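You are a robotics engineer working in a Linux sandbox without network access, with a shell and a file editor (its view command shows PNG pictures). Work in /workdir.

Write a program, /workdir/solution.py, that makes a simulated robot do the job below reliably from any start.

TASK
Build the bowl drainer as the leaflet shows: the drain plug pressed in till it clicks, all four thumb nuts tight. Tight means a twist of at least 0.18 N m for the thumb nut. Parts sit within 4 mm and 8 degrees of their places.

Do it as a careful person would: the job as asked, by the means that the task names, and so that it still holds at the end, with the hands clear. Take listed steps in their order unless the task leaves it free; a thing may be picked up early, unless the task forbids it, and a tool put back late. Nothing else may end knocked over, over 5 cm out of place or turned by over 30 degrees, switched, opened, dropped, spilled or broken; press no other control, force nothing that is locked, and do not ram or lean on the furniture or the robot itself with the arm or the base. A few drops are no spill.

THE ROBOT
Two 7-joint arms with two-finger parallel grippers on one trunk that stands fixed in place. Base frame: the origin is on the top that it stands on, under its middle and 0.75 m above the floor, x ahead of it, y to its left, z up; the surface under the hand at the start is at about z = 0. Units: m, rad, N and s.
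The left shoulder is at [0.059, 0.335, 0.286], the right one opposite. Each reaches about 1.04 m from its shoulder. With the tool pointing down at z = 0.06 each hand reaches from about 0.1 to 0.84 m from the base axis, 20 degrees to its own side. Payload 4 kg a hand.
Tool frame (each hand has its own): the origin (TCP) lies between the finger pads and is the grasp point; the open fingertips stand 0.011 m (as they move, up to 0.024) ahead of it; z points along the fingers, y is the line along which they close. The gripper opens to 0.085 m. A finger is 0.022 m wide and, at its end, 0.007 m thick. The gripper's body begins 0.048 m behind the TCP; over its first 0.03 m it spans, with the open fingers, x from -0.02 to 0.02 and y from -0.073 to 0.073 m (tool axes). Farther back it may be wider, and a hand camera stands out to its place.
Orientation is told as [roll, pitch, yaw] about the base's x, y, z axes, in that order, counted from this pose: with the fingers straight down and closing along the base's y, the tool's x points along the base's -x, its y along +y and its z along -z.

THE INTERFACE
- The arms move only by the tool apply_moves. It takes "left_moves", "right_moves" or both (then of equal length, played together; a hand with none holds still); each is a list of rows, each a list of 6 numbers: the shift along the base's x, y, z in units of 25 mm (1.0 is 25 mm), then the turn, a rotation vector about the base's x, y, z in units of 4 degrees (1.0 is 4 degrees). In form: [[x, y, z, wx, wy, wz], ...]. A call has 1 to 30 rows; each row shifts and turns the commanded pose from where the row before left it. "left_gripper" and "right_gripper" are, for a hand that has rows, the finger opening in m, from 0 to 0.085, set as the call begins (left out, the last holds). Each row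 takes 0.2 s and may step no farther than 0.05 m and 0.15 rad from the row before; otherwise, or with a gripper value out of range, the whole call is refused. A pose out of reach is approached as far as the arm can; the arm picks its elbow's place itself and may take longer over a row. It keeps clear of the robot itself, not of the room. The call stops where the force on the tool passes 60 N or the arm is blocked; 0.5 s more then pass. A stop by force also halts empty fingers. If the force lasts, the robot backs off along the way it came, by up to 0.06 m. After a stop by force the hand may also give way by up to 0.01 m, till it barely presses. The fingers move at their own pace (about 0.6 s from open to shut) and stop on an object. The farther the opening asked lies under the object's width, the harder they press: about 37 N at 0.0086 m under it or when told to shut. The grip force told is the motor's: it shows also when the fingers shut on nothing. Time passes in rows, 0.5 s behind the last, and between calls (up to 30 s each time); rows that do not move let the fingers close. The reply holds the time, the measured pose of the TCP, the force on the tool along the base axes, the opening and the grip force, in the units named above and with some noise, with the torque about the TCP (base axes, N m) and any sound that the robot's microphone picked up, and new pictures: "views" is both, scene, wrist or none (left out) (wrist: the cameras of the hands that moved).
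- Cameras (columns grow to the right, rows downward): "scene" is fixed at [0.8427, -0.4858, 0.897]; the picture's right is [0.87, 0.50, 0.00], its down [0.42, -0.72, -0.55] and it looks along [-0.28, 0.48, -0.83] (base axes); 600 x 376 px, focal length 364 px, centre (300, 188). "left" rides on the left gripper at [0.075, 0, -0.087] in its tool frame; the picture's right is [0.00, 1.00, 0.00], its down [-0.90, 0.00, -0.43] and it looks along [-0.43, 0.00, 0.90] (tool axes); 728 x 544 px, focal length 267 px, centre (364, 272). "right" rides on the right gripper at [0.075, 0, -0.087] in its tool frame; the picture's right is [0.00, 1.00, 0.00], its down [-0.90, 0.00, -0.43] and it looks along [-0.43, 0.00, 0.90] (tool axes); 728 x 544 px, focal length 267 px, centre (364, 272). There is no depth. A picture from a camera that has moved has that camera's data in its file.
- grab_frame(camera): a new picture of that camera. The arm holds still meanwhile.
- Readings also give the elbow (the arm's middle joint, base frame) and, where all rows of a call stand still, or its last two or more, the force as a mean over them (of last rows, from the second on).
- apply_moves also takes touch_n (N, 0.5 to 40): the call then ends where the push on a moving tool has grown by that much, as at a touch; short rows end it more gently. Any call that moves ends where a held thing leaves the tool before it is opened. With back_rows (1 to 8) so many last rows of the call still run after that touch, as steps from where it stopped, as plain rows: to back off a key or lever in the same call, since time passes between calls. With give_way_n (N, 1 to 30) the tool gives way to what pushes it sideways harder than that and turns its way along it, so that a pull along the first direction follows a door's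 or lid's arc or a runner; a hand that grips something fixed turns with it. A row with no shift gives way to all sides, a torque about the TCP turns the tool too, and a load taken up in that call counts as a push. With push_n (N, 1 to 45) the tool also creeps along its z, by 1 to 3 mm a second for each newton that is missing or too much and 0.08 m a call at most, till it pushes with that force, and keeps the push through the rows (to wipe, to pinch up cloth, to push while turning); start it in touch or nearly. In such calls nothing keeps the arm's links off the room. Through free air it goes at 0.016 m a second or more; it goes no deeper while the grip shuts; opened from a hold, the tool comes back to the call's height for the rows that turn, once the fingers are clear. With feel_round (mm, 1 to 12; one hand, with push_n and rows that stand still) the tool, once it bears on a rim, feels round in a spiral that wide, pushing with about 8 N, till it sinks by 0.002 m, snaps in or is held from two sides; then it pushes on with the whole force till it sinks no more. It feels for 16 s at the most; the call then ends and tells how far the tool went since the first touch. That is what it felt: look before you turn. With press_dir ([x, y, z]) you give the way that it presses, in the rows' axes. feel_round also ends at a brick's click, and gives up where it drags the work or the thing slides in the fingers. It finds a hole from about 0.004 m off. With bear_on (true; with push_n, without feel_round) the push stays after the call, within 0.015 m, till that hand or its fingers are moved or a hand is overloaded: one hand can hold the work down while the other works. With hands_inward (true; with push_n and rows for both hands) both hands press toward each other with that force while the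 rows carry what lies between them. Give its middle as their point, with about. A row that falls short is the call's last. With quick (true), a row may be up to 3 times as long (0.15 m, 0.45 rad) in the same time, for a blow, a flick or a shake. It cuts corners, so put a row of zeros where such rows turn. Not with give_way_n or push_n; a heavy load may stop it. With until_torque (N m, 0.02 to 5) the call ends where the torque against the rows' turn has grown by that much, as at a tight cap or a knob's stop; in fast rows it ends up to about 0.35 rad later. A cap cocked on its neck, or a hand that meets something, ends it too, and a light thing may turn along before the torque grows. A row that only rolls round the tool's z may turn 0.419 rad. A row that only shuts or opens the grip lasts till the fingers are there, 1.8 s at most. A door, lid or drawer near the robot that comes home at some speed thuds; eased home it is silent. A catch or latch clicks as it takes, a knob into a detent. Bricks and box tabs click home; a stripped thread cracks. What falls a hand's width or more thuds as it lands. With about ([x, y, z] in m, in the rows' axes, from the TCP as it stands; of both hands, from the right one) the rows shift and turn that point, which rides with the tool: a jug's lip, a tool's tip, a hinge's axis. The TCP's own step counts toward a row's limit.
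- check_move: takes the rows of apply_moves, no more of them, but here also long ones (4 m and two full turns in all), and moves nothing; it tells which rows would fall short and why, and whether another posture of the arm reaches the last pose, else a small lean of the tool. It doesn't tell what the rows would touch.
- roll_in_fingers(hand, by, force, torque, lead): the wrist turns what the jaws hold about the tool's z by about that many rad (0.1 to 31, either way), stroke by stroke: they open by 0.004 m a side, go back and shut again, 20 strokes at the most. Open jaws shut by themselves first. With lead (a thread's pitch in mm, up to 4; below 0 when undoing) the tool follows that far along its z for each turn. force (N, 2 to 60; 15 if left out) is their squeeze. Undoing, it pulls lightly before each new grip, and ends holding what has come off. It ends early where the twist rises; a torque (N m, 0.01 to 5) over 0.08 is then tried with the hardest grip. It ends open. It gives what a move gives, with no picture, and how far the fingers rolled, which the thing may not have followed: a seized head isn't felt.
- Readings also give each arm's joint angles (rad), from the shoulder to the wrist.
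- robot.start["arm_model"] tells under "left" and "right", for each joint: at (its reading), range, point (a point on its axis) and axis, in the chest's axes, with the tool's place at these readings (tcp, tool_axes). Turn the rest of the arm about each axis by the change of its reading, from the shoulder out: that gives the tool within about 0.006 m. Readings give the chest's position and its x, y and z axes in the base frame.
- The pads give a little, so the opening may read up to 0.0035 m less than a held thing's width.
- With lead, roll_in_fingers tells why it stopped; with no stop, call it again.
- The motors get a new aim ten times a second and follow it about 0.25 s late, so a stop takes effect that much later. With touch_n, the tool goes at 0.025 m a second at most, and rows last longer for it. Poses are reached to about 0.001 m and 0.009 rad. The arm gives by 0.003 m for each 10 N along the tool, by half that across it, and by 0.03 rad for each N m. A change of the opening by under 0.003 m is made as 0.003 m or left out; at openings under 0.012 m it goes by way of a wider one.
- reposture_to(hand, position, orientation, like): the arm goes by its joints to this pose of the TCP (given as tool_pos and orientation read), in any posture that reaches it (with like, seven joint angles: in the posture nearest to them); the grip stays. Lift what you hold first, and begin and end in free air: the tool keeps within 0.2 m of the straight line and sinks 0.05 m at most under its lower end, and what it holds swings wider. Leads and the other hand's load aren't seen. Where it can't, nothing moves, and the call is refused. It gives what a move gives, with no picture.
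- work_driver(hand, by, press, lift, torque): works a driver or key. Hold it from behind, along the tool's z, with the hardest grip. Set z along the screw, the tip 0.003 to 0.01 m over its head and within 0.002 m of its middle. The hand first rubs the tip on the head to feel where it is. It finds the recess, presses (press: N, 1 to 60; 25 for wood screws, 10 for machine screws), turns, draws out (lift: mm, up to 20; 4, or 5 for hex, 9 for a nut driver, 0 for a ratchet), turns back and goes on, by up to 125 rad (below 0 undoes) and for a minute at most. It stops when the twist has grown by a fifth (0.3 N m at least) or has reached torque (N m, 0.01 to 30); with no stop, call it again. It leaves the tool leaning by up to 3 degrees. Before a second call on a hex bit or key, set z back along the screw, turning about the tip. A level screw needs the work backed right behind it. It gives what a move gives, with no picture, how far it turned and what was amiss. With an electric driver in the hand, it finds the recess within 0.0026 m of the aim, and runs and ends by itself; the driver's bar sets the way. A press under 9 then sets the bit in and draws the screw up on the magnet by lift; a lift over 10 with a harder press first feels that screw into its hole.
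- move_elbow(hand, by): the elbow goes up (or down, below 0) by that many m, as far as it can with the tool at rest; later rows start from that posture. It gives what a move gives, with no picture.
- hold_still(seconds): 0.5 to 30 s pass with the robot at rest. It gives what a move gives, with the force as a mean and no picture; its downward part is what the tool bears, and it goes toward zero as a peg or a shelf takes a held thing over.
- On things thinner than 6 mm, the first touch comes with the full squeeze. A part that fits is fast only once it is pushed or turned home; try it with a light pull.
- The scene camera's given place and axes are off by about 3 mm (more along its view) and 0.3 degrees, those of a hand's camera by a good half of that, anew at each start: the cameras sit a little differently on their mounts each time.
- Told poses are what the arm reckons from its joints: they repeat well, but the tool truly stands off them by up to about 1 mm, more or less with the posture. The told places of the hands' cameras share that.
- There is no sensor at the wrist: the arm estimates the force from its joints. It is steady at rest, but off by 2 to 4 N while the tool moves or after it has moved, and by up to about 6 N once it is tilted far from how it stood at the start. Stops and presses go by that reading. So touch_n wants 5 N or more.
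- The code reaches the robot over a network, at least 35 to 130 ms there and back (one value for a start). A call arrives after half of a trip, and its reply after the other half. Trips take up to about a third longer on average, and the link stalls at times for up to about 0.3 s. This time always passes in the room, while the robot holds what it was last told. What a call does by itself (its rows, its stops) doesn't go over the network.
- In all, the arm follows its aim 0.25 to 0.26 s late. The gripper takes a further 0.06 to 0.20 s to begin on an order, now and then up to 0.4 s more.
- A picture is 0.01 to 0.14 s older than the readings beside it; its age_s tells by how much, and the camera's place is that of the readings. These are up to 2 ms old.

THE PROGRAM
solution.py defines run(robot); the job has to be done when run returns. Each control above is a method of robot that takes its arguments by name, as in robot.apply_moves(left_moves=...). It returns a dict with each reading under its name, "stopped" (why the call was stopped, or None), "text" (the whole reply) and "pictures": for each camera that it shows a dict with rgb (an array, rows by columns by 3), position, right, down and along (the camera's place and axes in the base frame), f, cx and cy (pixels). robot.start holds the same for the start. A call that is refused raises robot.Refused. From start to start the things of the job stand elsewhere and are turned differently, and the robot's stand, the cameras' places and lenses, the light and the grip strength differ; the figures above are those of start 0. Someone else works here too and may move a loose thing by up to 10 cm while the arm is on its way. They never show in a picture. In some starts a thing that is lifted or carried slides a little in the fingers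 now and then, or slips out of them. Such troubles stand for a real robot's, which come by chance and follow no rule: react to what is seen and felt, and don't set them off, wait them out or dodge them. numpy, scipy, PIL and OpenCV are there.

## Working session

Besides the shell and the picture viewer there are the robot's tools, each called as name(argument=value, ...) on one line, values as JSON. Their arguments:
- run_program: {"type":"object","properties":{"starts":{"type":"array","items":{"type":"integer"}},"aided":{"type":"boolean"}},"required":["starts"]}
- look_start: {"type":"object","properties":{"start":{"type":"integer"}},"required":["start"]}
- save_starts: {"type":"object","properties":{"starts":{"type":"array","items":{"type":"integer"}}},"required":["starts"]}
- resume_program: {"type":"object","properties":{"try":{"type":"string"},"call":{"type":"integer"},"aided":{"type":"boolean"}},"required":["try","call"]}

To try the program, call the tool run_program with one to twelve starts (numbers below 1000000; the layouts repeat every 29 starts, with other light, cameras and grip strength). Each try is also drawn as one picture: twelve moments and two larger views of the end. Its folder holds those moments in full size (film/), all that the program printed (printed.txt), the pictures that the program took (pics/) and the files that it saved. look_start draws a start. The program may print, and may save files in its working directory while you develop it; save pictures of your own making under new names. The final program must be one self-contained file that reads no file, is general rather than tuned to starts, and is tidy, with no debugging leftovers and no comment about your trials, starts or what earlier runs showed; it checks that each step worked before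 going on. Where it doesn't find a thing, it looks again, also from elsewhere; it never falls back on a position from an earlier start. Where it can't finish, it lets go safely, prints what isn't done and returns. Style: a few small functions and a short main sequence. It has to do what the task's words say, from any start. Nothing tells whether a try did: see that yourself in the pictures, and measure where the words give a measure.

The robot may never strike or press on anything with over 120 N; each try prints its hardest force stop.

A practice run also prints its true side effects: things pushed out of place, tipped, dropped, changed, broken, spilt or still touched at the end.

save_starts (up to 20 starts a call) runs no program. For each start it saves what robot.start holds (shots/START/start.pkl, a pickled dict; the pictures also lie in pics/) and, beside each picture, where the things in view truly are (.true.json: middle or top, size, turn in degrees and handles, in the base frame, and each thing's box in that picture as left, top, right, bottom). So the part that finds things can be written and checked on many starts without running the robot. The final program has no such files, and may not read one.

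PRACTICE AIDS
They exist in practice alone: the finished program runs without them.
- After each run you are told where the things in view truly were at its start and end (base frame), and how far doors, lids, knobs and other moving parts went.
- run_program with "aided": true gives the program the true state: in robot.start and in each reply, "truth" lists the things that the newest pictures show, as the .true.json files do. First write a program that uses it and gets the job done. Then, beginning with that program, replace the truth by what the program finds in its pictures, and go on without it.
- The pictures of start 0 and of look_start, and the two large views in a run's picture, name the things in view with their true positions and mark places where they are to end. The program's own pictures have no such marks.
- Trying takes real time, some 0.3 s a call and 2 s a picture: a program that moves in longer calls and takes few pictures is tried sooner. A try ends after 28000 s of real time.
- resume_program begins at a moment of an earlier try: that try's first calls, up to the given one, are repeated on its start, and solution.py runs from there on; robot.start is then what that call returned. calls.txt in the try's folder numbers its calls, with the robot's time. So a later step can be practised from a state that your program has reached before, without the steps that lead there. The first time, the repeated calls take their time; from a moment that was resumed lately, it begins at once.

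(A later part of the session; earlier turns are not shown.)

```bash
cd /workdir && cat src/j_work.py z_dev.py
```

```text
# ---------------------------------------------------------------- the work

LEAD = 1.0 * MM / (2 * np.pi)  # how far a nut sinks for each rad
FREE_RUN = 30.0  # rad that a nut surely turns before it bears on the rail
TIGHT = 0.26  # N m


class Worker:
    """Both arms at the bench."""

    def __init__(self, robot):
        self.robot, self.bench = robot, Bench()
        self.arms = [Arm(robot, side) for side in ("left", "right")]

    def travel(self, arm, goal, **options):
        """Parks the other arm and goes up and over everything, to the goal or as near above it as is clear."""
        self.park(but=arm)
        self.pass_over(arm, goal, **options)

    def park(self, but=None):
        for arm in self.arms:
            if arm is not but and not arm.at(arm.parking, 0.05, 4):
                self.pass_over(arm, arm.parking)
        return True

    def pass_over(self, arm, goal, look=False, gap=None):
        goal = arm.within_reach(at_height(goal, max(goal[2, 3], self.bench.clear_height(arm, [goal]))))
        height = 0.0
        for _ in range(3):
            way = arm.sweep(*(at_height(end, max(end[2, 3], height)) for end in (arm.tool, goal)))
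            height = max(height, self.bench.clear_height(arm, way))
        arm.follow(between(arm.tool, way[0], 0.02) + way + way[-1:] + between(way[-1], goal, 0.025), gap, look)
        if not arm.at(goal):
            log("short", arm.side)
            self.go_round(arm, goal, max(height + 0.06, goal[2, 3], arm.tool[2, 3]), look)

    @staticmethod
    def go_round(arm, goal, height, look):
        """Reaches a goal by the joints where the straight way fell short."""
        arm.shunned.append(goal)
        arm.go(arm.within_reach(at_height(arm.tool, height)))
        arm.repose(arm.within_reach(at_height(goal, height)))
        arm.go(goal, look=look)
        if not arm.at(goal):
            raise Trouble(f"the {arm.side} arm does not get there")

    def withdraw(self, arm, **options):
        """Goes straight up till the hand is clear."""
        free = backed_off(arm.tool)
        height = max(free[2, 3] + 0.012, self.bench.clear_height(arm, [free]) + 5 * MM)
        arm.go(free, shifted(free, UP * 0.012), arm.within_reach(at_height(free, height)), **options)

    def look_at(self, point, height):
        """The pictures (one or none) of a point of the bench, from about so high above it."""
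        def appraise(cost, arm, tool):
            return cost + 40 * max(0, self.bench.clear_height(arm, [tool]) - tool[2, 3]), (arm, tool)
        options, arms = [], [arm for arm in self.arms if arm.load] or self.arms
        for arm, yaw, lean in itertools.product(arms, np.arange(12) * np.pi / 6, (0, 0.3)):
            turn = rot(UP * yaw) @ DOWN @ rot(Y * lean)
            tool = pose(point - turn @ carry(CAMERA, np.array([0, -0.3, 1]) * height), turn)
            options.append((arm.strain(tool) + 3 * lean + apart(tool, arm.tool) + 0.3 * twist(tool, arm.tool), arm, tool))
        choice = cheapest(options, appraise)[1]
        if choice is None:
            return []
        self.travel(*choice, look=True, gap=None if choice[0].load else OPEN)
        return [choice[0].view]

    def survey(self):
        """Looks the bench over and finds the parts, the plainly seen ones first."""
        bench, scene = self.bench, self.robot.start["pictures"]["scene"]
        far, near = [View(scene, told_place(scene))] + [arm.view for arm in self.arms if arm.view], []
        bench.find_mat(far)
        for side in (0.2, -0.2):
            if bench.mat is None:
                far += self.look_at(np.array([0.55, side, 0]), 0.45)
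                bench.find_mat(far)
        if bench.mat is None:
            raise Trouble("the mat is not to be seen")
        for column, x in enumerate((-0.33, -0.11, 0.11, 0.33)):
            for y in (0.07, -0.09)[::(-1) ** column]:
                near += self.look_at(carry(bench.mat, (x, y, 0)), 0.27)
        bench.mat = fit(MAT_SHAPE, bench.mat, near or far, spread((3, 3, 0), (0, 0, 0.4)))[0]
        for least, kind in itertools.product((0.63, 0.5), KIT):
            bench.find(kind, far + near, bench.mat, (1.1, 0.56), least)
        return True

    def search(self, kind):
        """Looks from place to place till all parts of this kind are found."""
        bench, views = self.bench, []
        spots = list(carry(bench.mat, [(x, y, 0) for x in np.arange(0.42, -0.43, -0.14) for y in (0.11, -0.02, -0.15)]))
        for thing in bench.missing(kind):
            if thing.lost_at is not None:
                spots = [thing.lost_at] + sorted(spots, key=lambda spot: np.linalg.norm(spot - thing.lost_at))
        for (height, least), spot in itertools.product(((0.18, 0.5), (0.13, 0.42)), spots):
            if not bench.missing(kind):
                return
            views = views[-2:] + self.look_at(spot, height + kind.shape.radius)
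            bench.find_near(kind, views, spot, least)
        if not bench.loose(kind):
            raise Stuck(f"a {kind.name} is not to be found")

    def relocate(self, thing, view):
        """Measures a loose part anew in a picture; looks round it if it does not clearly lie as it did."""
        before = thing.place
        place, quality = self.bench.measure(thing, before, [view])
        log("relocate", thing, place, quality)
        if quality < 0.58:
            thing.lose(thing.middle)
            self.bench.find_near(thing.kind, [view], thing.lost_at, max(0.45, quality + 0.03))
            if thing.place is not None:
                place = min((thing.place @ twin for twin in thing.kind.twins), key=lambda twin: twist(twin, before))
            elif quality < 0.45:
                raise Trouble(f"the {thing.kind.name} is not where it was")
        thing.place = place

    def watch_tray(self, arm):
        """Measures the tray anew in the hand's picture or, if it is not seen there, from higher up."""
        bench, load = self.bench, arm.bodies(arm.tool)[2:]
        place, quality = bench.measure_tray(bench.tray.place, [arm.view], 2, load)
        log("tray", bench.tray, place, quality)
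        if quality < 0.5:
            views = self.look_at(bench.tray.middle, 0.34) or [arm.view]
            guesses = Evidence(views, [], flat(*bench.tray.middle[:2]), (0.6, 0.6), 3 * MM).candidates(TRAY.shape, TRAY.rests[0], 2 * np.pi, 3)
            place, quality = max((bench.measure_tray(guess, views, 5) for guess in [bench.tray.place] + [guess for _, guess in guesses]),
                                 key=quality_of)
            log("tray", bench.tray, place, quality)
        if quality < 0.4:
            raise Trouble("the tray is not to be seen")
        bench.move_tray(place)

    @staticmethod
    def watch_load(arm):
        """Measures in the hand's picture how the part lies in the fingers; tells whether it is seen there."""
        pinch = carry(arm.tool, (0, 0, finger_tip(arm.gap) - 4 * MM))
        (still, as_gripped), (slid, as_slid) = (
            fit(arm.load.shape, arm.tool @ arm.gripped, [arm.view], errors, about=pinch)
            for errors in (spread((0.9, 0.4, 0.35), (0.5, 0.4, 0.5), arm.tool @ arm.level), spread((3, 0.5, 4), (0.7, 5, 0.7), arm.tool)))
        log("load", arm, ((still, as_gripped), (slid, as_slid)))
        if as_slid > max(as_gripped + 0.12, 0.35):
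            arm.gripped = arm.held = inverse(arm.tool) @ slid
        elif as_gripped > 0.3:
            arm.held = inverse(arm.tool) @ still
        return as_gripped > 0.3 or as_slid > 0.35

    def take(self, move):
        """Looks at the part from close by and grips it."""
        arm, hold, thing = move.arm, move.hold, move.thing
        thing.place = move.start
        self.travel(arm, backed_off(move.start @ hold.tool), gap=OPEN, look=True)
        self.relocate(thing, arm.view)
        tool = thing.place @ hold.tool
        worse = self.bench.crowding(hold, thing.place, [thing]) - self.bench.crowding(hold, move.start, [thing])
        if apart(thing.place, move.start) > 0.012 or twist(thing.place, move.start) > 0.3 or worse > 1.5 or arm.posture(tool)[0] > 0.725:
            raise Trouble(f"the {thing.kind.name} lies otherwise than it seemed")
        arm.go(at_height(backed_off(tool), arm.tool[2, 3]), gap=hold.opening)
        arm.go(backed_off(tool), tool, step=5 * MM, touch_n=9)
        if arm.at(tool, 2.5 * MM):
            arm.follow([], gap=hold.width - 9 * MM, rest=1)
            if max(hold.width - 4.5 * MM, hold.width / 2) < arm.gap < hold.width + 2.5 * MM:
                return arm.load_up(thing, hold)
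            arm.follow([], gap=hold.opening, rest=1)
        arm.shunned.append(tool)
        self.withdraw(arm)
        raise Trouble(f"the fingers missed the {thing.kind.name}")

    @staticmethod
    def let_go(arm, **options):
        arm.load.place, arm.load = arm.tool @ arm.held, None
        arm.follow([], gap=arm.grip + 11 * MM, rest=1, **options)

    def set_down(self, arm, place):
        """Lays the load on the bench."""
        self.travel(arm, place @ inverse(arm.held), look=True)
        self.watch_load(arm)
        tool = self.bench.grounded(arm.load.shape, place) @ inverse(arm.held)
        arm.go(at_height(tool, arm.tool[2, 3]), shifted(tool, -UP * 2 * MM), step=3 * MM, touch_n=6)
        self.let_go(arm)
        self.withdraw(arm)

    def aim(self, arm, seat):
        """Brings the load just over its seat, by pictures, and gives the tool's pose for the seated part."""
        bench, kind = self.bench, arm.load.kind
        self.travel(arm, bench.tray.place @ seat @ inverse(arm.held), look=True)
        for _ in range(5):
            seen = self.watch_load(arm)
            self.watch_tray(arm)
            home = bench.tray.place @ seat @ inverse(arm.held)
            if not seen or bench.clearance(arm.bodies(home)[:2]) < -3 * MM:
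                raise Trouble(f"the {kind.name} is held badly")
            hover = shifted(home, UP * (kind.entry + 7 * MM))
            aside = apart(at_height(hover, arm.tool[2, 3]), arm.tool)
            if aside < 3.5 * MM and arm.at(hover, 0.02):
                return home
            if not arm.at(arm.within_reach(at_height(hover, arm.tool[2, 3])), 0.012, 0.2):
                self.travel(arm, home, look=True)
            elif arm.go(at_height(hover, max(arm.tool[2, 3] - 2 * aside, hover[2, 3])), hover, step=5 * MM, touch_n=9, look=True):
                self.withdraw(arm, look=True)
        raise Trouble(f"the {kind.name} does not get over its place")

    @staticmethod
    def insert(arm, home):
        """Lowers the load into its seat and presses it home (a nut: onto its thread); tells whether it went all the way."""
        kind = arm.load.kind
        force, slack = {PLUG: (35, 3.5 * MM), NUT: (6, 7 * MM)}.get(kind, (15, 3.5 * MM))
        arm.go(shifted(home, UP * (kind.entry + 5 * MM)), step=8 * MM)
        arm.go(shifted(home, UP * (kind.entry + 4 * MM)), shifted(home, -UP * 2 * MM), step=3 * MM, touch_n=7)
        log("lowered", arm, home)
        if arm.tool[2, 3] - home[2, 3] > slack:
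            arm.press(max(force, 9), 3, feel_round=4)
            log("felt", arm, home)
        arm.press(force, 5)
        log("pressed", arm, home)
        return arm.tool[2, 3] - home[2, 3] < slack

    def click_in(self, arm, thing):
        """Presses on the plug's top with the shut fingertips till it clicks."""
        clicks, top = arm.clicks, carry(thing.place, UP * thing.shape.high[2]) + UP * finger_tip(0)
        tool = min((pose(top, rot(UP * yaw) @ DOWN) for yaw in np.arange(12) * np.pi / 6),
                   key=lambda tool: arm.strain(tool) + twist(tool, arm.tool))
        self.travel(arm, tool, gap=0)
        arm.go(shifted(tool, -UP * 2 * MM), step=4 * MM, touch_n=7)
        log("lowered", arm, tool)
        arm.press(42, 10)
        log("pressed", arm, tool)
        self.withdraw(arm)
        if arm.clicks == clicks:
            thing.lose(thing.middle)
            raise Trouble("the drain plug does not click")

    def screw_on(self, arm):
        """Starts a nut in the grip that brought it, runs it down in long strokes and tightens it."""
        start, axis, done = arm.tool, (arm.tool @ arm.held)[:3, 3], arm.roll_room(1)
        arm.follow([shifted(turned(start, -UP * turn, axis), -UP * turn * LEAD) for turn in np.linspace(0, done, int(done / 0.13) + 2)[1:]])
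        over = (arm.tool @ arm.held)[:3, 3] + UP * (6 * MM + finger_tip(arm.gap) + done * LEAD)
        log("stroke", arm, plumb(over, arm.tool))
        self.let_go(arm)
        while True:
            arm.roll(plumb(over - UP * done * LEAD, arm.tool), -arm.roll_room(-1), gap=arm.grip + 11 * MM)
            stroke = min(arm.roll_room(1), FREE_RUN - done)
            if stroke < 0.5:
                break
            done = FREE_RUN if arm.roll(arm.tool, stroke, gap=arm.grip - 3 * MM, until_torque=0.15) else done + stroke
            log("stroke", arm, plumb(over, arm.tool))
        for _ in range(3):
            if "torque" in arm.note(self.robot.roll_in_fingers(hand=arm.side, by=16, force=20, torque=TIGHT, lead=1.0)):
                log("stroke", arm, plumb(over, arm.tool))
                return
        self.withdraw(arm)
        raise Stuck("a thumb nut does not get tight")

    def inspect(self, thing, views):
        """Checks in pictures, if need be from elsewhere too, that a fitted part sits where it belongs."""
        for again in (False, True):
            views = again and self.look_at(thing.middle, 0.12 + thing.shape.radius) or views
            place, quality = fit(thing.shape, thing.place, views, spread((1.5, 1.5, 2), 1.5), self.bench.bodies(thing))
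            log("inspect", thing, place, quality)
            off = np.linalg.norm(carry(place, thing.shape.middle) - thing.middle) > 4 * MM or angle(place[:3, 2], UP) > 0.12
            if quality > 0.3 and not (off and quality > 0.5):
                return
        thing.lose(thing.middle)
        thing.place = place if quality > 0.5 else None
        raise Trouble(f"the {thing.kind.name} does not sit right")

    def put_in(self, move):
        """Brings the load into its seat; gives its pose on the tray."""
        seat = inverse(self.bench.tray.place) @ move.goal
        for _ in range(3):
            if self.insert(move.arm, self.aim(move.arm, seat)):
                return seat
            self.withdraw(move.arm)
        move.arm.shunned.append(move.goal @ move.hold.tool)
        raise Trouble(f"the {move.thing.kind.name} does not go in")

    def mount(self, move):
        """Puts the load in, makes it fast, lets go and checks it."""
        arm, thing, clicks = move.arm, move.thing, move.arm.clicks
        seat = self.put_in(move)
        if thing.kind is NUT:
            self.screw_on(arm)
        else:
            self.let_go(arm, look=True)
        thing.seat, close_up = seat, arm.view
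        self.withdraw(arm, look=True)
        views = [view for view in (close_up, arm.view) if view]
        self.watch_tray(arm)
        self.inspect(thing, views)
        if thing.kind is PLUG and arm.clicks == clicks:
            self.click_in(arm, thing)

    def fit_next(self, kind, seats):
        """Makes one move with a part of this kind; tells whether all its seats are filled."""
        for wanted in (TRAY, kind):
            self.search(wanted)
        move = next_move(self.bench, self.arms, kind, self.bench.empty_seats(kind, seats))
        self.take(move)
        if move.seat is None:
            self.set_down(move.arm, move.goal)
        else:
            self.mount(move)
        return not self.bench.empty_seats(kind, seats)

    def persist(self, tries, step, *arguments):
        """Repeats a step, each time with empty hands, till it tells that it is through."""
        for _ in range(tries):
            try:
                for arm in self.arms:
                    if arm.load:
                        self.set_down(arm, arm.source)
                if step(*arguments):
                    return
            except (Trouble, self.robot.Refused) as trouble:
                print(f"Once more, as {trouble}.")
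        raise Stuck("the same step went wrong too often")


def run(robot):
    worker = Worker(robot)
    try:
        worker.persist(3, worker.survey)
        for kind, places in LEAFLET_STEPS:
            worker.persist(8 + 3 * len(places), worker.fit_next, kind, places)
            print(f"Fitted: {len(places)} x {kind.name}.")
    except Stuck as reason:
        left = [kind.name for kind, places in LEAFLET_STEPS if worker.bench.empty_seats(kind, places)]
        print(f"Stopped, as {reason}. Not fitted: {', '.join(left)}.")
    with contextlib.suppress(Stuck):
        worker.persist(3, worker.park)


# ---------------------------------------------------------------- development hooks
import time, pickle, os, traceback
REC = {"f": None, "t0": time.time(), "robot": None, "worker": None, "truth": {}}
np.set_printoptions(precision=1, suppress=True, linewidth=200)
def true_err(kind, place):
    c = [t for t in REC["truth"] if t["name"] == kind.name]
    if not c or place is None: return ""
    m = carry(place, kind.shape.middle); t = min(c, key=lambda t: np.linalg.norm(m - t["centre"]))
    return "err %s tilt %.0f/%s" % ((m - t["centre"]) / MM, np.degrees(angle(place[:3, 2], UP)), t["tilt"])
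def delta(a, b, frame=np.eye(4)):
    return "d%s r%s" % ((a - b)[:3, 3] @ frame[:3, :3] / MM, np.degrees(rotvec(a[:3, :3] @ b[:3, :3].T) @ frame[:3, :3]))
def log(tag, *a):
    w = REC["worker"]
    if tag in ("relocate", "tray", "inspect"):
        thing, place, q = a
        print("  ", tag, thing.kind.name, "q%.2f" % q, delta(place, thing.place), true_err(thing.kind, place))
    elif tag == "load":
        arm, fits = a
        for place, q in fits:
            print("   load q%.2f" % q, delta(place, arm.tool @ arm.gripped, arm.tool), true_err(arm.load.kind, place))
    elif tag in ("lowered", "felt", "pressed", "stroke"):
        arm, home = a
        print("  ", tag, delta(arm.tool, home), "F", np.array(REC["r"][arm.side + "_force"]), "M", (np.array(REC["r"].get(arm.side + "_moment", [0] * 3)) * 1000).round(), "gap %.1f j7 %.2f" % (arm.gap / MM, arm.joints[6]))
    else:
        print("  ", tag, *a)
class Spy:
    def __init__(s, robot):
        s.r = robot; s.start = robot.start; s.Refused = robot.Refused; s.n = 0; s.last = time.time(); s.sim = 0; s.real = 0; s.pics = 0
        REC["truth"] = robot.start.get("truth", [])
    def __getattr__(s, name):
        def call(**k):
            t = time.time(); think = t - s.last
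            try: r = getattr(s.r, name)(**k)
            except s.Refused as e:
                print("REFUSED", name, {a: b for a, b in k.items() if "moves" not in a}, e); s.last = time.time()
                rows = k.get("left_moves") or k.get("right_moves")
                if not rows or "push_n" in k or np.abs(np.array(rows)[:, 3:]).max() < 2.2: raise
                print("rows", np.round(rows[:4], 4).tolist())
                r = s.r.apply_moves(quick=True, **k)
            REC["r"] = r; s.n += 1; s.last = time.time(); s.real += s.last - t; s.pics += len(r.get("pictures", {}))
            if r.get("pictures") and "truth" in r: REC["truth"] = r["truth"]
            known = ("time_s", "left_", "right_", "chest")
            extra = " | ".join(l for l in r["text"].split("\n") if l.strip() and not l.startswith(known) and ".png" not in l and "joints allow" not in l and not l.startswith("stopped in row"))
            print("#%d t%.1f [%.1f+%.1fs] %s" % (s.n, r.get("time_s", 0), think, s.last - t, name[:5]),
                  {a: (len(b) if "moves" in a else round(b, 4) if isinstance(b, float) else b) for a, b in k.items() if a not in ("like", "orientation", "position", "press_dir")}, (r.get("stopped") or "").split("; the commanded")[0], extra[:600])
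            return r
        return call
_init = Worker.__init__
def _new_init(self, robot):
    REC["worker"] = self; _init(self, robot)
Worker.__init__ = _new_init
_survey = Worker.survey
def _new_survey(self):
    _survey(self)
    print("   mat", self.bench.mat[:3, 3] / MM, np.degrees(heading(self.bench.mat)).round(1))
    for t in self.bench.things:
        print("   found", t.kind.name, None if t.place is None else t.middle / MM, "" if t.place is None else true_err(t.kind, t.place))
    return True
Worker.survey = _new_survey
_fit_next = Worker.fit_next
def _new_fit_next(self, kind, seats):
    print("=====", kind.name, "real %.0f" % (time.time() - REC["t0"]), "call", self.robot.n)
    try: return _fit_next(self, kind, seats)
    except (Trouble, Stuck, self.robot.Refused) as e:
        if kind is PLUG and "click" in str(e) and not getattr(self.robot.r, "mock", 0):
            print("DEV: no click, going on"); self.bench.missing(PLUG)[0].seat = seats[0]; self.bench.move_tray(self.bench.tray.place); return True
        raise
    except Exception:
        print(traceback.format_exc())
        if getattr(self.robot.r, "mock", 0): raise
        raise Trouble("DEV: error")
Worker.fit_next = _new_fit_next
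_run = run
def run(robot):
    REC["t0"] = time.time(); spy = Spy(robot)
    try: _run(spy)
    finally: print("END real %.0f in calls %.0f calls %d pics %d" % (time.time() - REC["t0"], spy.real, spy.n, spy.pics))
```

```bash
cd /workdir && cat src/f_kinds.py src/g_arm.py
```

```text
# ---------------------------------------------------------------- the kinds of parts

X, Y = np.eye(3)[:2]
MAT = 6 * MM
Hold = collections.namedtuple("Hold", "tool width opening cost")


def holds(centre, closing, width, opening, leans, depths, cost=0.0):
    """Tool poses on an upright part (mm): leaning about the closing line, the tips so far past a point."""
    for lean, depth, side in itertools.product(sorted({*leans, *(-np.array(leans))}), depths, (1, -1)):
        ahead = rot(closing * np.radians(lean)) @ -UP
        origin = np.array(centre) * MM + ahead * (depth * MM - finger_tip(width * MM))
        tool = pose(origin, np.column_stack([np.cross(side * closing, ahead), side * closing, ahead]))
        foot_hidden = max(0.0, 0.3 - angle((tool @ CAMERA)[:3, 3], UP)) * 10
        yield Hold(tool, width * MM, opening * MM, cost + foot_hidden + abs(abs(lean) - leans[0]) / 20 + (depths[0] - depth) / 4)


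class Kind:
    """A kind of part: its shape, how often that repeats round its axis, how it can lie and how it can be held."""

    def __init__(self, name, shape, repeats, leans, entry=0, fitting=(), righting=(), roll=0.0):
        self.name, self.shape, self.repeats, self.entry = name, shape, repeats, entry * MM
        self.twins = [flat(yaw=2 * np.pi * k / repeats) for k in range(repeats)]
        self.holds = self.distinct(itertools.chain(*fitting))
        self.all_holds = self.holds + self.distinct(itertools.chain(*righting))
        self.rests = []
        for lean in leans:
            turn = pose(rotation=rot(Y * np.radians(lean)) @ rot(UP * roll))
            x, y, _ = carry(turn, shape.middle)
            self.rests.append(shifted(turn, (-x, -y, MAT - carry(turn, shape.corners)[:, 2].min())))

    def distinct(self, ways):
        kept = []
        for hold in ways:
            if all(hold.opening != other.opening or np.abs(self.twins @ hold.tool - other.tool).max((1, 2)).min() > 1e-6 for other in kept):
                kept.append(hold)
        return kept

    def levelled(self, place):
        """The nearest pose in which the part lies on level ground."""
        rest = min(self.rests, key=lambda rest: abs(rest[2, 2] - place[2, 2]))
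        now = max((place[:3, :3] @ (rest @ twin)[2, :3] for twin in self.twins), key=lambda up: up[2])
        return turned(place, unit(np.cross(now, UP)) * angle(now, UP), carry(place, self.shape.middle))

    def lookalikes(self, place):
        """Other ways of lying on the same spot that look much like this one."""
        if self is LEG:
            return [place @ pose(UP * 119.8 * MM, np.diag([1.0, -1.0, -1.0]))]
        x, y, _ = carry(place, self.shape.middle)
        ways = [(0, 0), (-1, 0)] + [(-2, yaw) for yaw in np.arange(8) * np.pi / 4]
        return [flat(x, y, 0, yaw) @ self.rests[k] for k, yaw in ways] if self in (PLUG, NUT) else []

    def oddness(self, place):
        """How much better a fit has to be where the part lies on its side or on its head."""
        return 0.0 if self is LEG or place[2, 2] > 0.5 else 0.02 if place[2, 2] > -0.5 else 0.08


FLATS, PLATE = rot(UP * np.pi / 8) @ Y, unit(Y - X)
TRAY = Kind("drip tray", tray(), 1, [0])
HOOP = Kind("wire hoop", hoop(), 2, [0, 94], 9,
            [holds((0, 0, 7.5), X, 13.9, 30, (0, 10, 20), (5, 3, 1)), holds((0, 0, 7.5), X, 13.9, 22, (0, 10), (5, 3), 1)],
            [holds((0, 0, 8), Y, 71.8, 85, (45, 30, 60), (7, 4, 1, -2))])
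PLUG = Kind("drain plug", plug(), 8, [0, 93.6, 180], 8,
            [holds((0, 0, 15), Y, 28.6, 42, (0, 15, 30, 45, 60), (4, 2, -1))],
            [holds((0, 0, 15), Y, 28.6, 42, (135, 90), (4, 2))])
HOLDER = Kind("spoon holder", holder(), 4, [0, 90, 180], 12,
              [holds((0, 0, 58), Y, 51.6, 70, (0, 15, 30, 45, 60), (10,))],
              [holds((0, 0, 35), Y, 51.6, 70, (45, 90, 135), (10,))])
DIVIDER = Kind("cross divider", divider(), 4, [0, 90], 67,
               [holds((12, 12, 75), PLATE, 3, 16, (0, 15), (5, 3))],
               [holds((13.5, 13.5, 55), PLATE, 3, 16, (45, 30, 60), (7, 4))])
LEG = Kind("rack leg", leg(), 4, [90], 24,
           [holds((0, 0, height), Y, 13, opening, (45, 35, 55), (-1, -3), cost)
            for height, opening, cost in ((85, 30, 0), (100, 30, 0.5), (85, 20, 1.5), (105, 20, 2))],
           [holds((0, 0, height), Y, 13, 22, (90,), (3,)) for height in (20, 60, 100)])
SHELF = Kind("wire shelf", shelf(), 2, [0], 34,
             [holds((x, y, 7), X, 47, 62, (0, 10, 20), (5, 3.5, 2), (x + abs(y)) / 15) for x in (0, 22) for y in (0, -20, 20)])
RAIL = Kind("side rail", rail(), 2, [0, 90], 23,
            [holds((0, y, 6.5), X, 14.5, opening, (0, 15, 30), (4, 2, 0), cost)
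             for y, opening, cost in ((0, 30, 0), (25, 30, 1.7), (0, 22, 1.5), (25, 22, 3))])
NUT = Kind("thumb nut", nut(), 8, [0, 40, 90, 180], 9,
           [holds((0, 0, 10), FLATS, 25.2, 40, (0,), (4.5, 3, 1.5))],
           [holds((0, 0, 10), FLATS, 25.2, 40, (25, 45, 65, 90, 135), (4, 1.5, -1))], np.pi / 8)
KIT = {TRAY: 1, SHELF: 1, HOLDER: 1, HOOP: 3, LEG: 4, RAIL: 2, NUT: 4, DIVIDER: 1, PLUG: 1}


def seats(spots, height):
    return [flat(x * MM, y * MM, height * MM) for x, y in spots]


LEAFLET_STEPS = [(HOOP, seats(RIBS, 6)), (PLUG, seats([DRAIN], 10)), (HOLDER, seats([POCKET], 6)),
                 (DIVIDER, seats([POCKET], 9)), (LEG, seats(SOCKETS, 6)), (SHELF, seats([(-35, 0)], 127.2)),
                 (RAIL, seats([(70, 0), (-140, 0)], 138.4)), (NUT, seats(SOCKETS, 151.3))]


# ---------------------------------------------------------------- the arms

WRIST, MARKS = wrist(), finger_marks()
DOWN = np.diag([-1.0, 1.0, -1.0])
OPEN = 0.085


class Trouble(Exception):
    """A step did not go as planned and has to be begun again."""


class Stuck(Exception):
    """The job cannot be finished."""


def plumb(position, tool):
    """The pose at a position with the fingers straight down, turned like the tool."""
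    return pose(position, rot(UP * heading(tool[:3, :3] @ DOWN)) @ DOWN)


def backed_off(tool):
    """The pose from which the fingers slide onto a part that they take aslant, one under the other."""
    return shifted(tool, -tool[:3, 2] * 0.05 * abs(tool[2, 1]))


def between(first, second, step, rolls=0):
    """Tool poses from the first (left out) to the second, with so many whole rolls on the way."""
    swing = unit(np.cross(first[:3, 2], second[:3, 2])) * angle(first[:3, 2], second[:3, 2])
    roll = heading((rot(swing) @ first[:3, :3]).T @ second[:3, :3]) + 2 * np.pi * rolls
    turn = np.hypot(np.linalg.norm(swing), roll)
    count = int(np.ceil(max(apart(first, second) / step, turn / min(0.14, 8 * step), 0.1)))
    return [pose(first[:3, 3] + share * (second - first)[:3, 3], rot(swing * share) @ first[:3, :3] @ rot(UP * roll * share))
            for share in np.arange(1, count + 1) / count]


class Arm:
    """One arm with its gripper and camera.

    load is the part that it carries, source where that came from and grip the opening on it. In the tool's
    frame, gripped is the part's pose as it was taken, held as it was last seen, and level the bench's lie then.
    """

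    def __init__(self, robot, side):
        self.robot, self.side, self.shunned, self.clicks = robot, side, [], 0
        self.load = self.source = self.grip = self.gripped = self.held = self.level = None
        model, start = robot.start["arm_model"][side], robot.start
        points, axes, tool_axes = (np.array(model[key]) for key in ("point", "axis", "tool_axes"))
        self.shoulder = points[1] + start["chest position"]
        self.upper, self.fore = (np.linalg.norm(points[k + 2] - points[k]) for k in (1, 3))
        self.hand = np.linalg.norm(points[5] - model["tcp"])
        hinge = tool_axes @ np.cross(points[5] - points[3], tool_axes[2])
        self.spin = -np.sign(axes[6] @ tool_axes[2])
        self.roll_zero = model["at"][6] - self.spin * np.arctan2(hinge[1], hinge[0])
        self.easy = list(model["at"])
        self.parking = pose(self.shoulder * [1, 1, 0] + [0.25, 0.22 * np.sign(self.shoulder[1]), 0.36], DOWN)
        self.mount = self.calibrate(start["pictures"][side])
        self.note(start)

    @staticmethod
    def calibrate(picture):
        """The camera's true place on the hand, from where the open fingers stand in its picture."""
        marks, quality = fit(MARKS, np.eye(4), [View(picture, CAMERA)], spread(2.5, 0.15), about=CAMERA[:3, 3])
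        return inverse(marks) @ CAMERA if quality > 0.6 else CAMERA

    def note(self, reply):
        """Takes this arm's readings, and its picture if there is one, from a reply; gives the reason for a stop."""
        self.gap, self.joints = reply[self.side + "_finger_gap"], reply[self.side + "_joint angles"]
        turn = Rotation.from_euler("xyz", reply[self.side + "_orientation"]).as_matrix() @ DOWN
        picture, stopped = reply.get("pictures", {}).get(self.side), reply.get("stopped") or ""
        self.tool = pose(reply[self.side + "_tool_pos"], told_place(picture)[:3, :3] @ CAMERA[:3, :3].T if picture else turn)
        self.view = picture and View(picture, self.tool @ self.mount, self.tool, self.gap)
        self.clicks += "click" in reply.get("text", "")
        if self.load and ("left the tool" in stopped or self.gap < max(self.grip - 6 * MM, self.grip / 3)):
            thing, self.load = self.load, None
            thing.lose(self.tool[:3, 3])
            raise Trouble(f"the {thing.kind.name} slipped out of the fingers")
        return stopped

    def load_up(self, thing, hold):
        """Takes note of a part that the fingers have just closed on; they have centred it and set it square."""
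        miss = inverse(self.tool) @ thing.place @ hold.tool
        self.gripped = self.held = pose(miss[:3, 3] * [1, 0, 1], rot(Y * rotvec(miss))) @ inverse(hold.tool)
        self.load, self.source, self.grip, thing.place = thing, thing.place, self.gap, None
        self.level = inverse(self.tool) @ plumb(UP, self.tool)

    def bodies(self, tool):
        """The shapes that ride along with the tool."""
        if self.load:
            return [(gripper(round(self.gap / MM)), tool), (WRIST, tool), (self.load.shape, tool @ self.held)]
        return [(gripper(85), shifted(tool, tool[:3, 2] * 0.013)), (WRIST, tool)]

    def posture(self, tool):
        """With the elbow up: the wrist's distance from the shoulder, its bend, and the last joint's angle."""
        reach = tool[:3, 3] - self.hand * tool[:3, 2] - self.shoulder
        distance = np.sqrt(reach @ reach)
        way = reach / distance
        along = min(1.0, max(-1.0, (self.fore ** 2 - self.upper ** 2 + distance ** 2) / (2 * distance * self.fore)))
        x, y, z = (way * along - (UP - way * way[2]) * np.sqrt((1 - along ** 2) / (1.0001 - way[2] ** 2))) @ tool[:3, :3]
        roll = self.roll_zero + self.spin * np.arctan2(-x, y)
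        return distance, np.arctan2(np.hypot(x, y), z), (roll + np.pi) % (2 * np.pi) - np.pi

    def strain(self, tool):
        """How awkward a pose is for this arm; infinite where it is out of reach."""
        distance, bend, roll = self.posture(tool)
        if not (0.26 < distance < 0.715 and 0.2 < bend < 1.92 and abs(roll) < 2.9 and tool[2, 2] < -0.4):
            return np.inf
        return (max(0, distance - 0.66) / 0.03 + max(0, 0.33 - distance) / 0.04 + max(0, bend - 1.7) / 0.1
                + max(0, 0.55 - bend) / 0.1 + max(0, abs(roll) - 2.6) / 0.2 + abs(roll) / 20
                + sum(4 for other in self.shunned if apart(tool, other) < 0.02 and twist(tool, other) < 0.15))

    def within_reach(self, tool):
        reach = tool[:3, 3] - self.hand * tool[:3, 2] - self.shoulder
        over = np.linalg.norm(reach[:2]) - np.sqrt(max(0.718 ** 2 - reach[2] ** 2, 0.01))
        return shifted(tool, -max(over, 0) * unit(reach * [1, 1, 0]))

    def sweep(self, first, second):
        """The poses from one to another, rolling the way round that the last joint allows."""
        rolls = [self.posture(tool)[2] for tool in [self.tool, first] + between(first, second, 0.04)]
        whole = self.spin * np.round(np.unwrap([self.joints[6]] + rolls)[-1] / (2 * np.pi))
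        return [self.within_reach(tool) for tool in [first] + between(first, second, 0.04, whole)]

    def follow(self, path, gap=None, look=False, rest=0, **feeling):
        """Moves through the poses and then stands for some rows; tells whether what it was to feel for ended that."""
        rows = [np.r_[(b - a)[:3, 3] / 0.025, np.degrees(rotvec(b[:3, :3] @ a[:3, :3].T)) / 4].tolist()
                for a, b in zip([self.tool] + path, path)] + [[0.0] * 6] * (rest + look)
        options = {} if gap is None else {self.side + "_gripper": float(np.clip(gap, 0, OPEN))}
        for first in range(0, len(rows), 30):
            if look and first + 30 >= len(rows):
                options["views"] = "wrist"
            stopped = self.note(self.robot.apply_moves(**{self.side + "_moves": rows[first:first + 30]}, **options, **feeling))
            if stopped and (not feeling or "blocked" in stopped):
                self.shunned += [self.tool] + path[-1:]
                raise Trouble(f"the {self.side} arm was stopped: {stopped}")
            if stopped:
                return True
        return False

    def go(self, *goals, step=0.015, **options):
        """Moves in straight lines through the goals."""
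        return self.follow([tool for a, b in zip((self.tool,) + goals, goals) for tool in between(a, b, step)], **options)

    def press(self, force, rows, **options):
        """Pushes straight down with a force."""
        return self.follow([], rest=rows, push_n=force, press_dir=[0, 0, -1], **options)

    def roll_room(self, way):
        """How far the last joint can still roll the tool, forwards (1) or backwards (-1)."""
        return 2.8 + way * self.spin * self.joints[6]

    def roll(self, start, turn, **options):
        """Sets the fingers, goes to a pose close by and there rolls about the tool's own axis."""
        turns = np.linspace(0, turn, int(abs(turn) / 0.41) + 2)[1:]
        return self.follow([self.tool] + between(self.tool, start, 5 * MM) + [start @ flat(yaw=yaw) for yaw in turns], **options)

    def repose(self, goal):
        """Goes to a pose by the joints, with the elbow up."""
        like = self.easy[:6] + [float(self.posture(goal)[2])]
        turn = Rotation.from_matrix(goal[:3, :3] @ DOWN).as_euler("xyz").tolist()
        self.note(self.robot.reposture_to(hand=self.side, position=goal[:3, 3].tolist(), orientation=turn, like=like))

    def at(self, goal, distance=5 * MM, turn=0.05):
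        return apart(self.tool, goal) < distance and twist(self.tool, goal) < turn
```

```bash
cd /workdir && cat src/h_world.py src/i_plan.py src/c_parts.py
```

```text
# ---------------------------------------------------------------- the bench and what lies on it

MAT_SHAPE = mat()
LEAFLET = Shape().solid([(x, y, z) for x in (-280, 340) for y, z in ((175, 0), (325, 285), (430, 285), (430, 0))], DARK).done(10)


class Thing:
    """A part of the kit: where it is (None if that is not known) and, once fitted, where it sits on the tray."""

    def __init__(self, kind):
        self.kind, self.shape, self.place, self.seat, self.lost_at = kind, kind.shape, None, None, None

    @property
    def middle(self):
        return carry(self.place, self.shape.middle)

    def lose(self, near):
        self.place, self.seat, self.lost_at = None, None, near * [1, 1, 0]


def distance(shape, place, other, where):
    """About how far two placed shapes are apart, if they are near each other."""
    least = 0.05
    for solid, body, frame in ((shape, other, inverse(place) @ where), (other, shape, inverse(where) @ place)):
        points = carry(frame, body.probes)
        points = points[((points > solid.low - 0.02) & (points < solid.high + 0.02)).all(1)]
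        if len(points):
            least = min(least, solid.clearance(points).min())
    return least


class Bench:
    """The mat, the leaflet behind it and the parts of the kit, as far as they have been seen."""

    def __init__(self):
        self.mat, self.things = None, [Thing(kind) for kind, count in KIT.items() for _ in range(count)]
        self.tray = self.things[0]

    def bodies(self, *but):
        return [(thing.shape, thing.place) for thing in self.things if thing.place is not None and thing not in but]

    def obstacles(self, *but):
        return self.bodies(*but) + ([] if self.mat is None else [(LEAFLET, self.mat)])

    def missing(self, kind):
        return [thing for thing in self.things if thing.kind is kind and thing.place is None]

    def loose(self, kind):
        return [thing for thing in self.things if thing.kind is kind and thing.place is not None and thing.seat is None]

    def empty_seats(self, kind, seats):
        taken = [thing.seat for thing in self.things if thing.kind is kind and thing.seat is not None]
        return [seat for seat in seats if all(apart(seat, other) > MM for other in taken)]

    def move_tray(self, place):
        self.tray.place = place
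        for thing in self.things:
            if thing.seat is not None:
                thing.place = place @ thing.seat

    def floor(self, points):
        """The height of the mat or the table under these points."""
        return MAT * (np.abs(carry(inverse(self.mat), points)[..., :2]) < MAT_SHAPE.high[:2]).all(-1)

    def on_table(self, points):
        """Whether a part could lie at these points: on the table, before or beside the leaflet."""
        x, y, _ = np.moveaxis(carry(inverse(self.mat), points), -1, 0)
        return (y > -0.215) & ((y < 0.19) | (np.abs(x - 0.03) > 0.3))

    def grounded(self, shape, place, others=()):
        """The pose, raised or lowered till the shape touches what is under it."""
        points = carry(place, shape.probes)
        under = self.floor(points)
        for other, where in others:
            under = np.maximum(under, other.top_under(points, where))
        return shifted(place, UP * (under - points[:, 2]).max())

    def settled(self, shape, place, others=()):
        """The pose into which the shape would tip from this one."""
        def height(trial):
            return carry(trial, shape.middle)[2]
        place, step = self.grounded(shape, place, others), np.radians(6)
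        for _ in range(12):
            best = min((self.grounded(shape, turned(place, rot(UP * k * np.pi / 2) @ self.mat[:3, 0] * step,
                                                    carry(place, shape.middle)), others) for k in range(4)), key=height)
            place, step = (best, step) if height(best) < height(place) - 0.02 * MM else (place, step / 3)
            if step < 0.01:
                break
        return place

    def clearance(self, bodies, but=()):
        """The least distance of these placed shapes from the leaflet and the parts."""
        least = 0.05
        for (shape, place), (other, where) in itertools.product(bodies, self.obstacles(*but)):
            if np.linalg.norm(carry(place, shape.middle) - carry(where, other.middle)) < shape.radius + other.radius + 0.01:
                least = min(least, distance(shape, place, other, where))
        return least

    def headroom(self, bodies):
        """The least height of these placed shapes over the mat or the table."""
        points = np.vstack([carry(place, shape.corners) for shape, place in bodies])
        edge = np.max([self.floor(points + side * self.mat[:3, k] * 2 * MM) for k in (0, 1) for side in (-1, 1)], 0)
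        return (points[:, 2] - edge).min()

    def roofed(self, bodies, but):
        """Whether something stands over these placed shapes, so that they cannot come straight down."""
        points = np.vstack([carry(place, shape.probes) for shape, place in bodies])
        return any((shape.top_under(points, place, 4 * MM) > points[:, 2] + 0.01).any()
                   for shape, place in self.bodies(*but) if place[2, 3] > 0.05)

    def crowding(self, hold, place, but):
        """How little room the hand has at a hold on a part in this place; infinite where it has none."""
        tool = place @ hold.tool
        ahead = tool[:3, 2] * (finger_tip(hold.width) - finger_tip(hold.opening))
        hand = [(gripper(round(hold.opening / MM)), shifted(tool, ahead)), (WRIST, tool)]
        below = self.headroom(hand) / MM
        beside = self.clearance(hand, but) / MM if below > 0.3 and not self.roofed(hand, but) else -np.inf
        return max(0, 2 - below) + max(0, 4 - beside) ** 2 / 5 if beside > -3 else np.inf

    def clear_height(self, arm, tools):
        """The height at which the hand and its load pass over everything at these poses."""
        margin = 18 * MM
        points = np.vstack([carry(place, shape.probes[::2]) for tool in tools for shape, place in arm.bodies(at_height(tool, 0))])
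        height = MAT + margin - points[:, 2].min()
        for shape, place in self.obstacles():
            corners = carry(place, shape.corners)
            low, high = corners.min(0) - 1.5 * margin, corners.max(0) + 1.5 * margin
            near = points[((points[:, :2] > low[:2]) & (points[:, :2] < high[:2])).all(1) & (points[:, 2] + height < high[2])]
            if len(near):
                height = max(height, (np.minimum(shape.top_under(near, place, margin), high[2]) - near[:, 2]).max())
        return height

    def free_spots(self, shape):
        """Places on the mat that have room round them, the roomiest near its middle first."""
        grid = carry(self.mat, [(x, y, 0) for x in np.arange(-0.36, 0.37, 0.02) for y in np.arange(-0.12, 0.13, 0.02)])
        room = np.min([other.clearance(carry(inverse(where), grid + UP * 0.012)) for other, where in self.obstacles()], 0)
        worth = np.minimum(room - shape.radius, 0.05) - 0.08 * np.linalg.norm(grid - self.mat[:3, 3], axis=1)
        spots = []
        for k in np.argsort(-worth):
            if room[k] > min(shape.radius, 0.03) and all(np.linalg.norm(grid[k] - spot) > 0.05 for spot in spots):
                spots.append(grid[k])
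        return spots

    def find_mat(self, views):
        """Finds the mat; its y axis points to the leaflet, on the robot's side."""
        guesses = Evidence(views, [], flat(0.55), (0.9, 1.2), 4 * MM).candidates(MAT_SHAPE, np.eye(4), np.pi, 3)
        place, quality = max((fit(MAT_SHAPE, guess, views, spread((8, 8, 0), (0, 0, 1))) for _, guess in guesses), key=quality_of)
        if quality > 0.4:
            self.mat = place @ flat(yaw=np.pi * (place[:3, 1] @ place[:3, 3] > 0))

    def measure(self, thing, guess, views):
        """The best fit of a loose part near a guess: lying level in some way, or tipped over an edge."""
        kind, shape, others, middle = thing.kind, thing.shape, self.bodies(thing), carry(guess, thing.shape.middle)
        shares = {view: view.shows(shape, guess) for view in views}
        views = sorted((view for view in views if shares[view] > 0.35),
                       key=lambda view: np.linalg.norm(view.frame[:3, 3] - middle) / view.focal / shares[view])[:3]
        if not views:
            return guess, 0.0
        props = [body for body in others if distance(shape, guess, *body) < 6 * MM]
        turn = min(np.degrees(4 * MM / shape.radius), 12)

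        def level_fit(start):
            start = self.grounded(shape, start, [body for body in props if body[0] is TRAY.shape])
            place, quality = fit(shape, start, views, spread((4, 4, 0.4), (0.3, 0.3, turn)), others)
            return place, quality - kind.oddness(place)

        fits = [level_fit(kind.levelled(guess))]
        tried = [fits[0][0]]
        if fits[0][1] > 0.2:
            fits += [level_fit(start) for start in kind.lookalikes(fits[0][0])]
        if kind is not TRAY and (props or self.at_edge(shape, tried[0])):
            for start in [guess] + [self.settled(shape, shifted(tried[0], side * 6 * MM * self.mat[:3, k]), props)
                                    for k in (0, 1) for side in (-1, 1)]:
                if all(twist(start, other) > 0.07 or abs(start[2, 3] - other[2, 3]) > 3 * MM for other in tried):
                    tried.append(start)
                    place, quality = fit(shape, start, views, spread((4, 4, 1.5), turn), others)
                    floating = min(apart(place, self.grounded(shape, place, under)) for under in (props, []))
                    fits.append((place, quality - kind.oddness(place) - 0.03 - 10 * max(0, floating - 2 * MM)))
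        return max(fits, key=quality_of)

    def measure_tray(self, guess, views, doubt, load=()):
        """The best fit of the tray near a guess, with the fitted parts riding on it."""
        riders = [(thing.shape, guess @ thing.seat) for thing in self.things if thing.seat is not None]
        return fit(TRAY.shape, guess, views, spread((doubt, doubt, 0.6), (0.15, 0.15, 0.3 * doubt)), [*riders, *load])

    def at_edge(self, shape, place):
        """Whether the mat's edge runs under the shape or close by it."""
        points = carry(place, shape.corners)
        return np.ptp([self.floor(points + side * 3 * MM * self.mat[:3, k]) for k in (0, 1) for side in (-1, 1)]) > 0

    def find(self, kind, views, frame, size, least):
        """Looks in a patch of the bench for the parts of this kind whose place is not known."""
        missing, shape = self.missing(kind), kind.shape
        if not missing:
            return
        evidence, guesses, fits = Evidence(views, self.bodies(), frame, size), [], []
        for rest in kind.rests:
            turn = 2 * np.pi / (kind.repeats if abs(rest[2, 2]) > 0.999 else 1)
            for score, guess in evidence.candidates(shape, rest, turn, len(missing) + 8, self.on_table):
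                guesses.append((score - 0.12 * (self.clearance([(shape, guess)], [self.tray]) < -2 * MM), guess))
        guesses.sort(key=lambda guess: -guess[0])
        for score, guess in guesses:
            known = any(quality > 0.7 and np.linalg.norm(carry(guess, shape.middle) - carry(place, shape.middle)) < 0.012 for place, quality in fits)
            if not known and score > 0.55 * guesses[0][0] and len(fits) < 2 * len(missing) + 2 * len(kind.rests):
                fits.append(self.measure(missing[0], guess, views))
        log("find", kind.name, [(round(float(q), 2), (carry(p, kind.shape.middle) / MM).round().astype(int).tolist(), round(np.degrees(angle(p[:3, 2], UP)))) for (p, q) in fits if q > 0.3])
        for place, quality in sorted(fits, key=quality_of, reverse=True):
            if missing and quality > least and self.clearance([(shape, place)]) > -2.5 * MM:
                missing.pop().place = place

    def find_near(self, kind, views, spot, least):
        self.find(kind, views, flat(*spot), np.full(2, 0.24 + 2 * kind.shape.radius), least)


# ---------------------------------------------------------------- planning

Move = collections.namedtuple("Move", "arm hold thing start goal seat")


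def cheapest(options, appraise):
    """The best outcome of options that are listed with a least cost; appraising them is slow."""
    best = np.inf, None
    for option in sorted(options, key=lambda option: option[0]):
        if option[0] < best[0]:
            best = min(best, appraise(*option), key=lambda outcome: outcome[0])
    return best


def plan(bench, arms, starts, goals, ways):
    """The cost of the easiest move from one of the starts (part, pose) to one of the goals (seat, pose), and that move."""
    things = [thing for thing, _ in starts]
    kind = things[0].kind

    def stances(arm, hold, places):
        options = [(max(arm.strain(tool), arm.strain(shifted(tool, UP * (kind.entry + 0.03)))), label, place @ twin)
                   for label, place in places for twin in kind.twins for tool in [place @ twin @ hold.tool] if tool[2, 2] < -0.4]
        return [option for option in options if option[0] < np.inf]

    def appraise(_, arm, hold, takes, puts):
        release = hold._replace(opening=min(hold.opening, hold.width + 10 * MM))
        take_cost, take = cheapest(takes, lambda cost, thing, place: (cost + bench.crowding(hold, place, [thing]), (thing, place)))
        if take is None:
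            return np.inf, None
        put_cost, put = cheapest(puts, lambda cost, seat, place: (cost + bench.crowding(release, place, take[:1]), (place, seat)))
        return hold.cost + 0.3 * arm.at(arm.parking) + take_cost + put_cost, put and Move(arm, hold, *take, *put)

    options = []
    for arm, hold in itertools.product(arms, ways):
        takes = stances(arm, hold, starts)
        puts = takes and stances(arm, hold, goals)
        if puts:
            options.append((hold.cost + sum(min(stance[0] for stance in side) for side in (takes, puts)), arm, hold, takes, puts))
    return cheapest(options, appraise)


def next_move(bench, arms, kind, free_seats):
    """A move that fits a loose part of this kind or, failing that, lays one where and how it is better taken."""
    starts = [(thing, thing.place) for thing in bench.loose(kind)]
    goals = [(seat, bench.tray.place @ seat) for seat in free_seats]
    best = plan(bench, arms, starts, goals, kind.holds)
    for rest in sorted(kind.rests, key=lambda rest: (rest is not kind.rests[0], abs(rest[2, 2])))[:2]:
        for spot in bench.free_spots(kind.shape)[:8]:
            if best[0] < (6 if rest is kind.rests[0] else np.inf):
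                break
            places = [flat(*spot[:2], 0, heading(bench.mat) + yaw) @ rest for yaw in np.arange(8) * np.pi / 4]
            places = [(None, place) for place in places if bench.clearance([(kind.shape, place)]) > 8 * MM]
            cost, move = plan(bench, arms, starts, places, kind.all_holds)
            if cost + 3 < best[0]:
                onward = plan(bench, arms, [(move.thing, move.goal)], goals, kind.holds)[0] if rest is kind.rests[0] else 0
                best = min(best, (cost + onward + 3, move), key=lambda outcome: outcome[0])
    if best[1] is None:
        raise Trouble(f"no way to take the {kind.name} to its place")
    log("plan", kind.name, round(best[0], 2), best[1].arm.side, "relay" * (best[1].seat is None))
    return best[1]

def finger_tip(gap):
    """How far the fingertips stand ahead of the tool's origin."""
    return np.sqrt(0.0575 ** 2 - (gap / 2 - 0.0055) ** 2) - 0.033


@functools.lru_cache(maxsize=None)
def gripper(gap):
    """The hand at an opening of so many mm, in the tool's frame."""
    shape, half, tip = Shape(), gap / 2, finger_tip(gap * MM) / MM
    for side in (-1, 1):
        def plate(width, *outline):
            shape.solid([(x, side * (half + y), tip - z) for x in (-width / 2, width / 2) for y, z in outline], DARK)
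        plate(22, (0, 0), (7, 0), (7, 38), (0, 38))
        plate(15, (7, 10), (12, 11), (14, 45), (7, 45))
        plate(27, (3, 40), (13, 38), (31, 51), (31, 62), (3, 52))
        plate(39, (2, 42), (13, 42), (20 - half, 77 + tip), (7 - half, 77 + tip))
        plate(27, (20, 52), (31, 52), (58 - 0.7 * half, 88 + tip), (44 - 0.7 * half, 88 + tip))
    shape.solid(block(30, 36, -70, -48), DARK).solid(ring(76, -62, sides=8) + ring(94, -95, sides=8), DARK)
    return shape.done(5)


def wrist():
    """The wrist and its camera, in the tool's frame."""
    return Shape().solid(ring(100, -95, sides=8) + ring(122, -130, sides=8) + ring(122, -350, sides=8), DARK).solid(
        block(66, 46, -125, -76, 62), DARK).done(8)


def finger_marks():
    """The bright strips and the dark holes on the open fingers, which show how the camera sits."""
    shape = Shape().solid(block(1, 1, -200, -199), DARK, False)
    for side in (-1, 1):
        strip = [(11, side * y, z) for y, z in ((44.11, -26.06), (44.11, 8.62), (49.56, 8.62), (49.56, -26.06))]
        shape.outline(strip[::side], (1, 0, 0), HOLE)
        for y, z in ((29.56, -57.66), (23.96, -64.22)):
            shape.outline([(19.5, side * y + a, z + b) for a, b, _ in ring(2.23, 0, sides=12)], (1, 0, 0), HOLE)
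    return shape.done(1.5)


SOCKETS = [(x, y) for x in (70, -140) for y in (64, -64)]
RIBS = [(-87, 0), (-35, 0), (17, 0)]
POCKET, DRAIN = (123, 35), (123, -45)


def tray():
    shape = Shape().solid(block(319, 169, 0, 6), LIGHT, False)
    for side in (-1, 1):
        shape.solid(block(320, 4, 0, 15.6, 0, side * 83), LIGHT).solid(block(4, 162, 0, 15.6, side * 158), LIGHT)
        shape.solid(block(59, 3.2, 6, 18, POCKET[0], POCKET[1] + side * 27.9), LIGHT)
        shape.solid(block(3.2, 52.6, 6, 18, POCKET[0] + side * 27.9, POCKET[1]), LIGHT)
    for spot in SOCKETS:
        shape.solid(block(24, 24, 6, 30, *spot), LIGHT).outline(rect(13.2, 13.2, 30, *spot), UP, HOLE)
    for spot in RIBS:
        shape.solid(rect(6, 28, 6, *spot) + rect(4.5, 27, 15, *spot), LIGHT)
    shape.solid(ring(30, 6, *DRAIN) + ring(30, 18, *DRAIN), LIGHT).outline(ring(20, 18, *DRAIN), UP, HOLE)
    return shape.done()


def hoop():
    half = [(0, 30, 14.6)] + [(0, 14.6 + 15.4 * np.cos(a), 50.9 + 15.4 * np.sin(a)) for a in np.arange(4) * np.pi / 6]
    path = half + [(0, -y, z) for _, y, z in half[::-1]]
    return Shape().solid(block(13.8, 71.8, 0, 14.6), TEAL).wire(path, 3.6, (1, 0, 0), LIGHT).done()


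def plug():
    return Shape().solid(ring(29, 8) + ring(27.4, 20.8), DARK).solid(ring(17, 0) + ring(18.8, 8), DARK).done()


def holder():
    return Shape().solid(block(51.6, 51.6, 0, 69.5), TEAL).outline(rect(45.8, 45.8, 69.5), UP, LIGHT).done()


def divider():
    shape, plate = Shape(), rect(52.8, 3, 0) + block(60.8, 3, 8, 65.5) + rect(24.3, 3, 83.7)
    for yaw in (-np.pi / 4, np.pi / 4):
        shape.solid(carry(flat(yaw=yaw), plate), LIGHT)
    return shape.done()


def leg():
    shape = Shape().solid(block(13.2, 13.2, 8.5, 119.8), LIGHT).solid(block(13, 13, 0, 8.5), LIGHT)
    return shape.wire([(0, 0, 119.8), (0, 0, 149)], 4.9, (1, 0, 0), STEEL).solid(ring(3, 149) + ring(3, 154), STEEL, False).done()


def shelf():
    shape = Shape()
    for y in (-64, 64):
        shape.solid(block(224.6, 15.2, 0, 11.3, 0, y), LIGHT).bore(7, 0, 11.3, 105, y).bore(7, 0, 11.3, -105, y)
    for x in np.arange(-4, 5) * 22:
        shape.wire([(x, -56.4, 7), (x, 56.4, 7)], 2.9, (1, 0, 0), LIGHT)
    return shape.done(3)


def rail():
    return Shape().solid(block(14.5, 145, 0, 12.9), LIGHT).bore(7.4, 0, 12.9, 0, 64).bore(7.4, 0, 12.9, 0, -64).done()


def nut():
    star = [point for k in range(8) for point in carry(flat(yaw=k * np.pi / 4), [
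        (12.6, -0.85, 3.8), (12.6, 0.85, 3.8), (10.55, 4.37, 3.8)])]
    shape = Shape().solid(ring(22.8, 3.8) + ring(22.8, 16), TEAL, False).prism(star, 12.2, TEAL)
    return shape.solid(ring(14, 0) + ring(14, 3.8), TEAL).bore(6.4, 0, 16).done(2)


def mat():
    return Shape().solid(block(880, 320, 0, 6), DARK).done(6)
```

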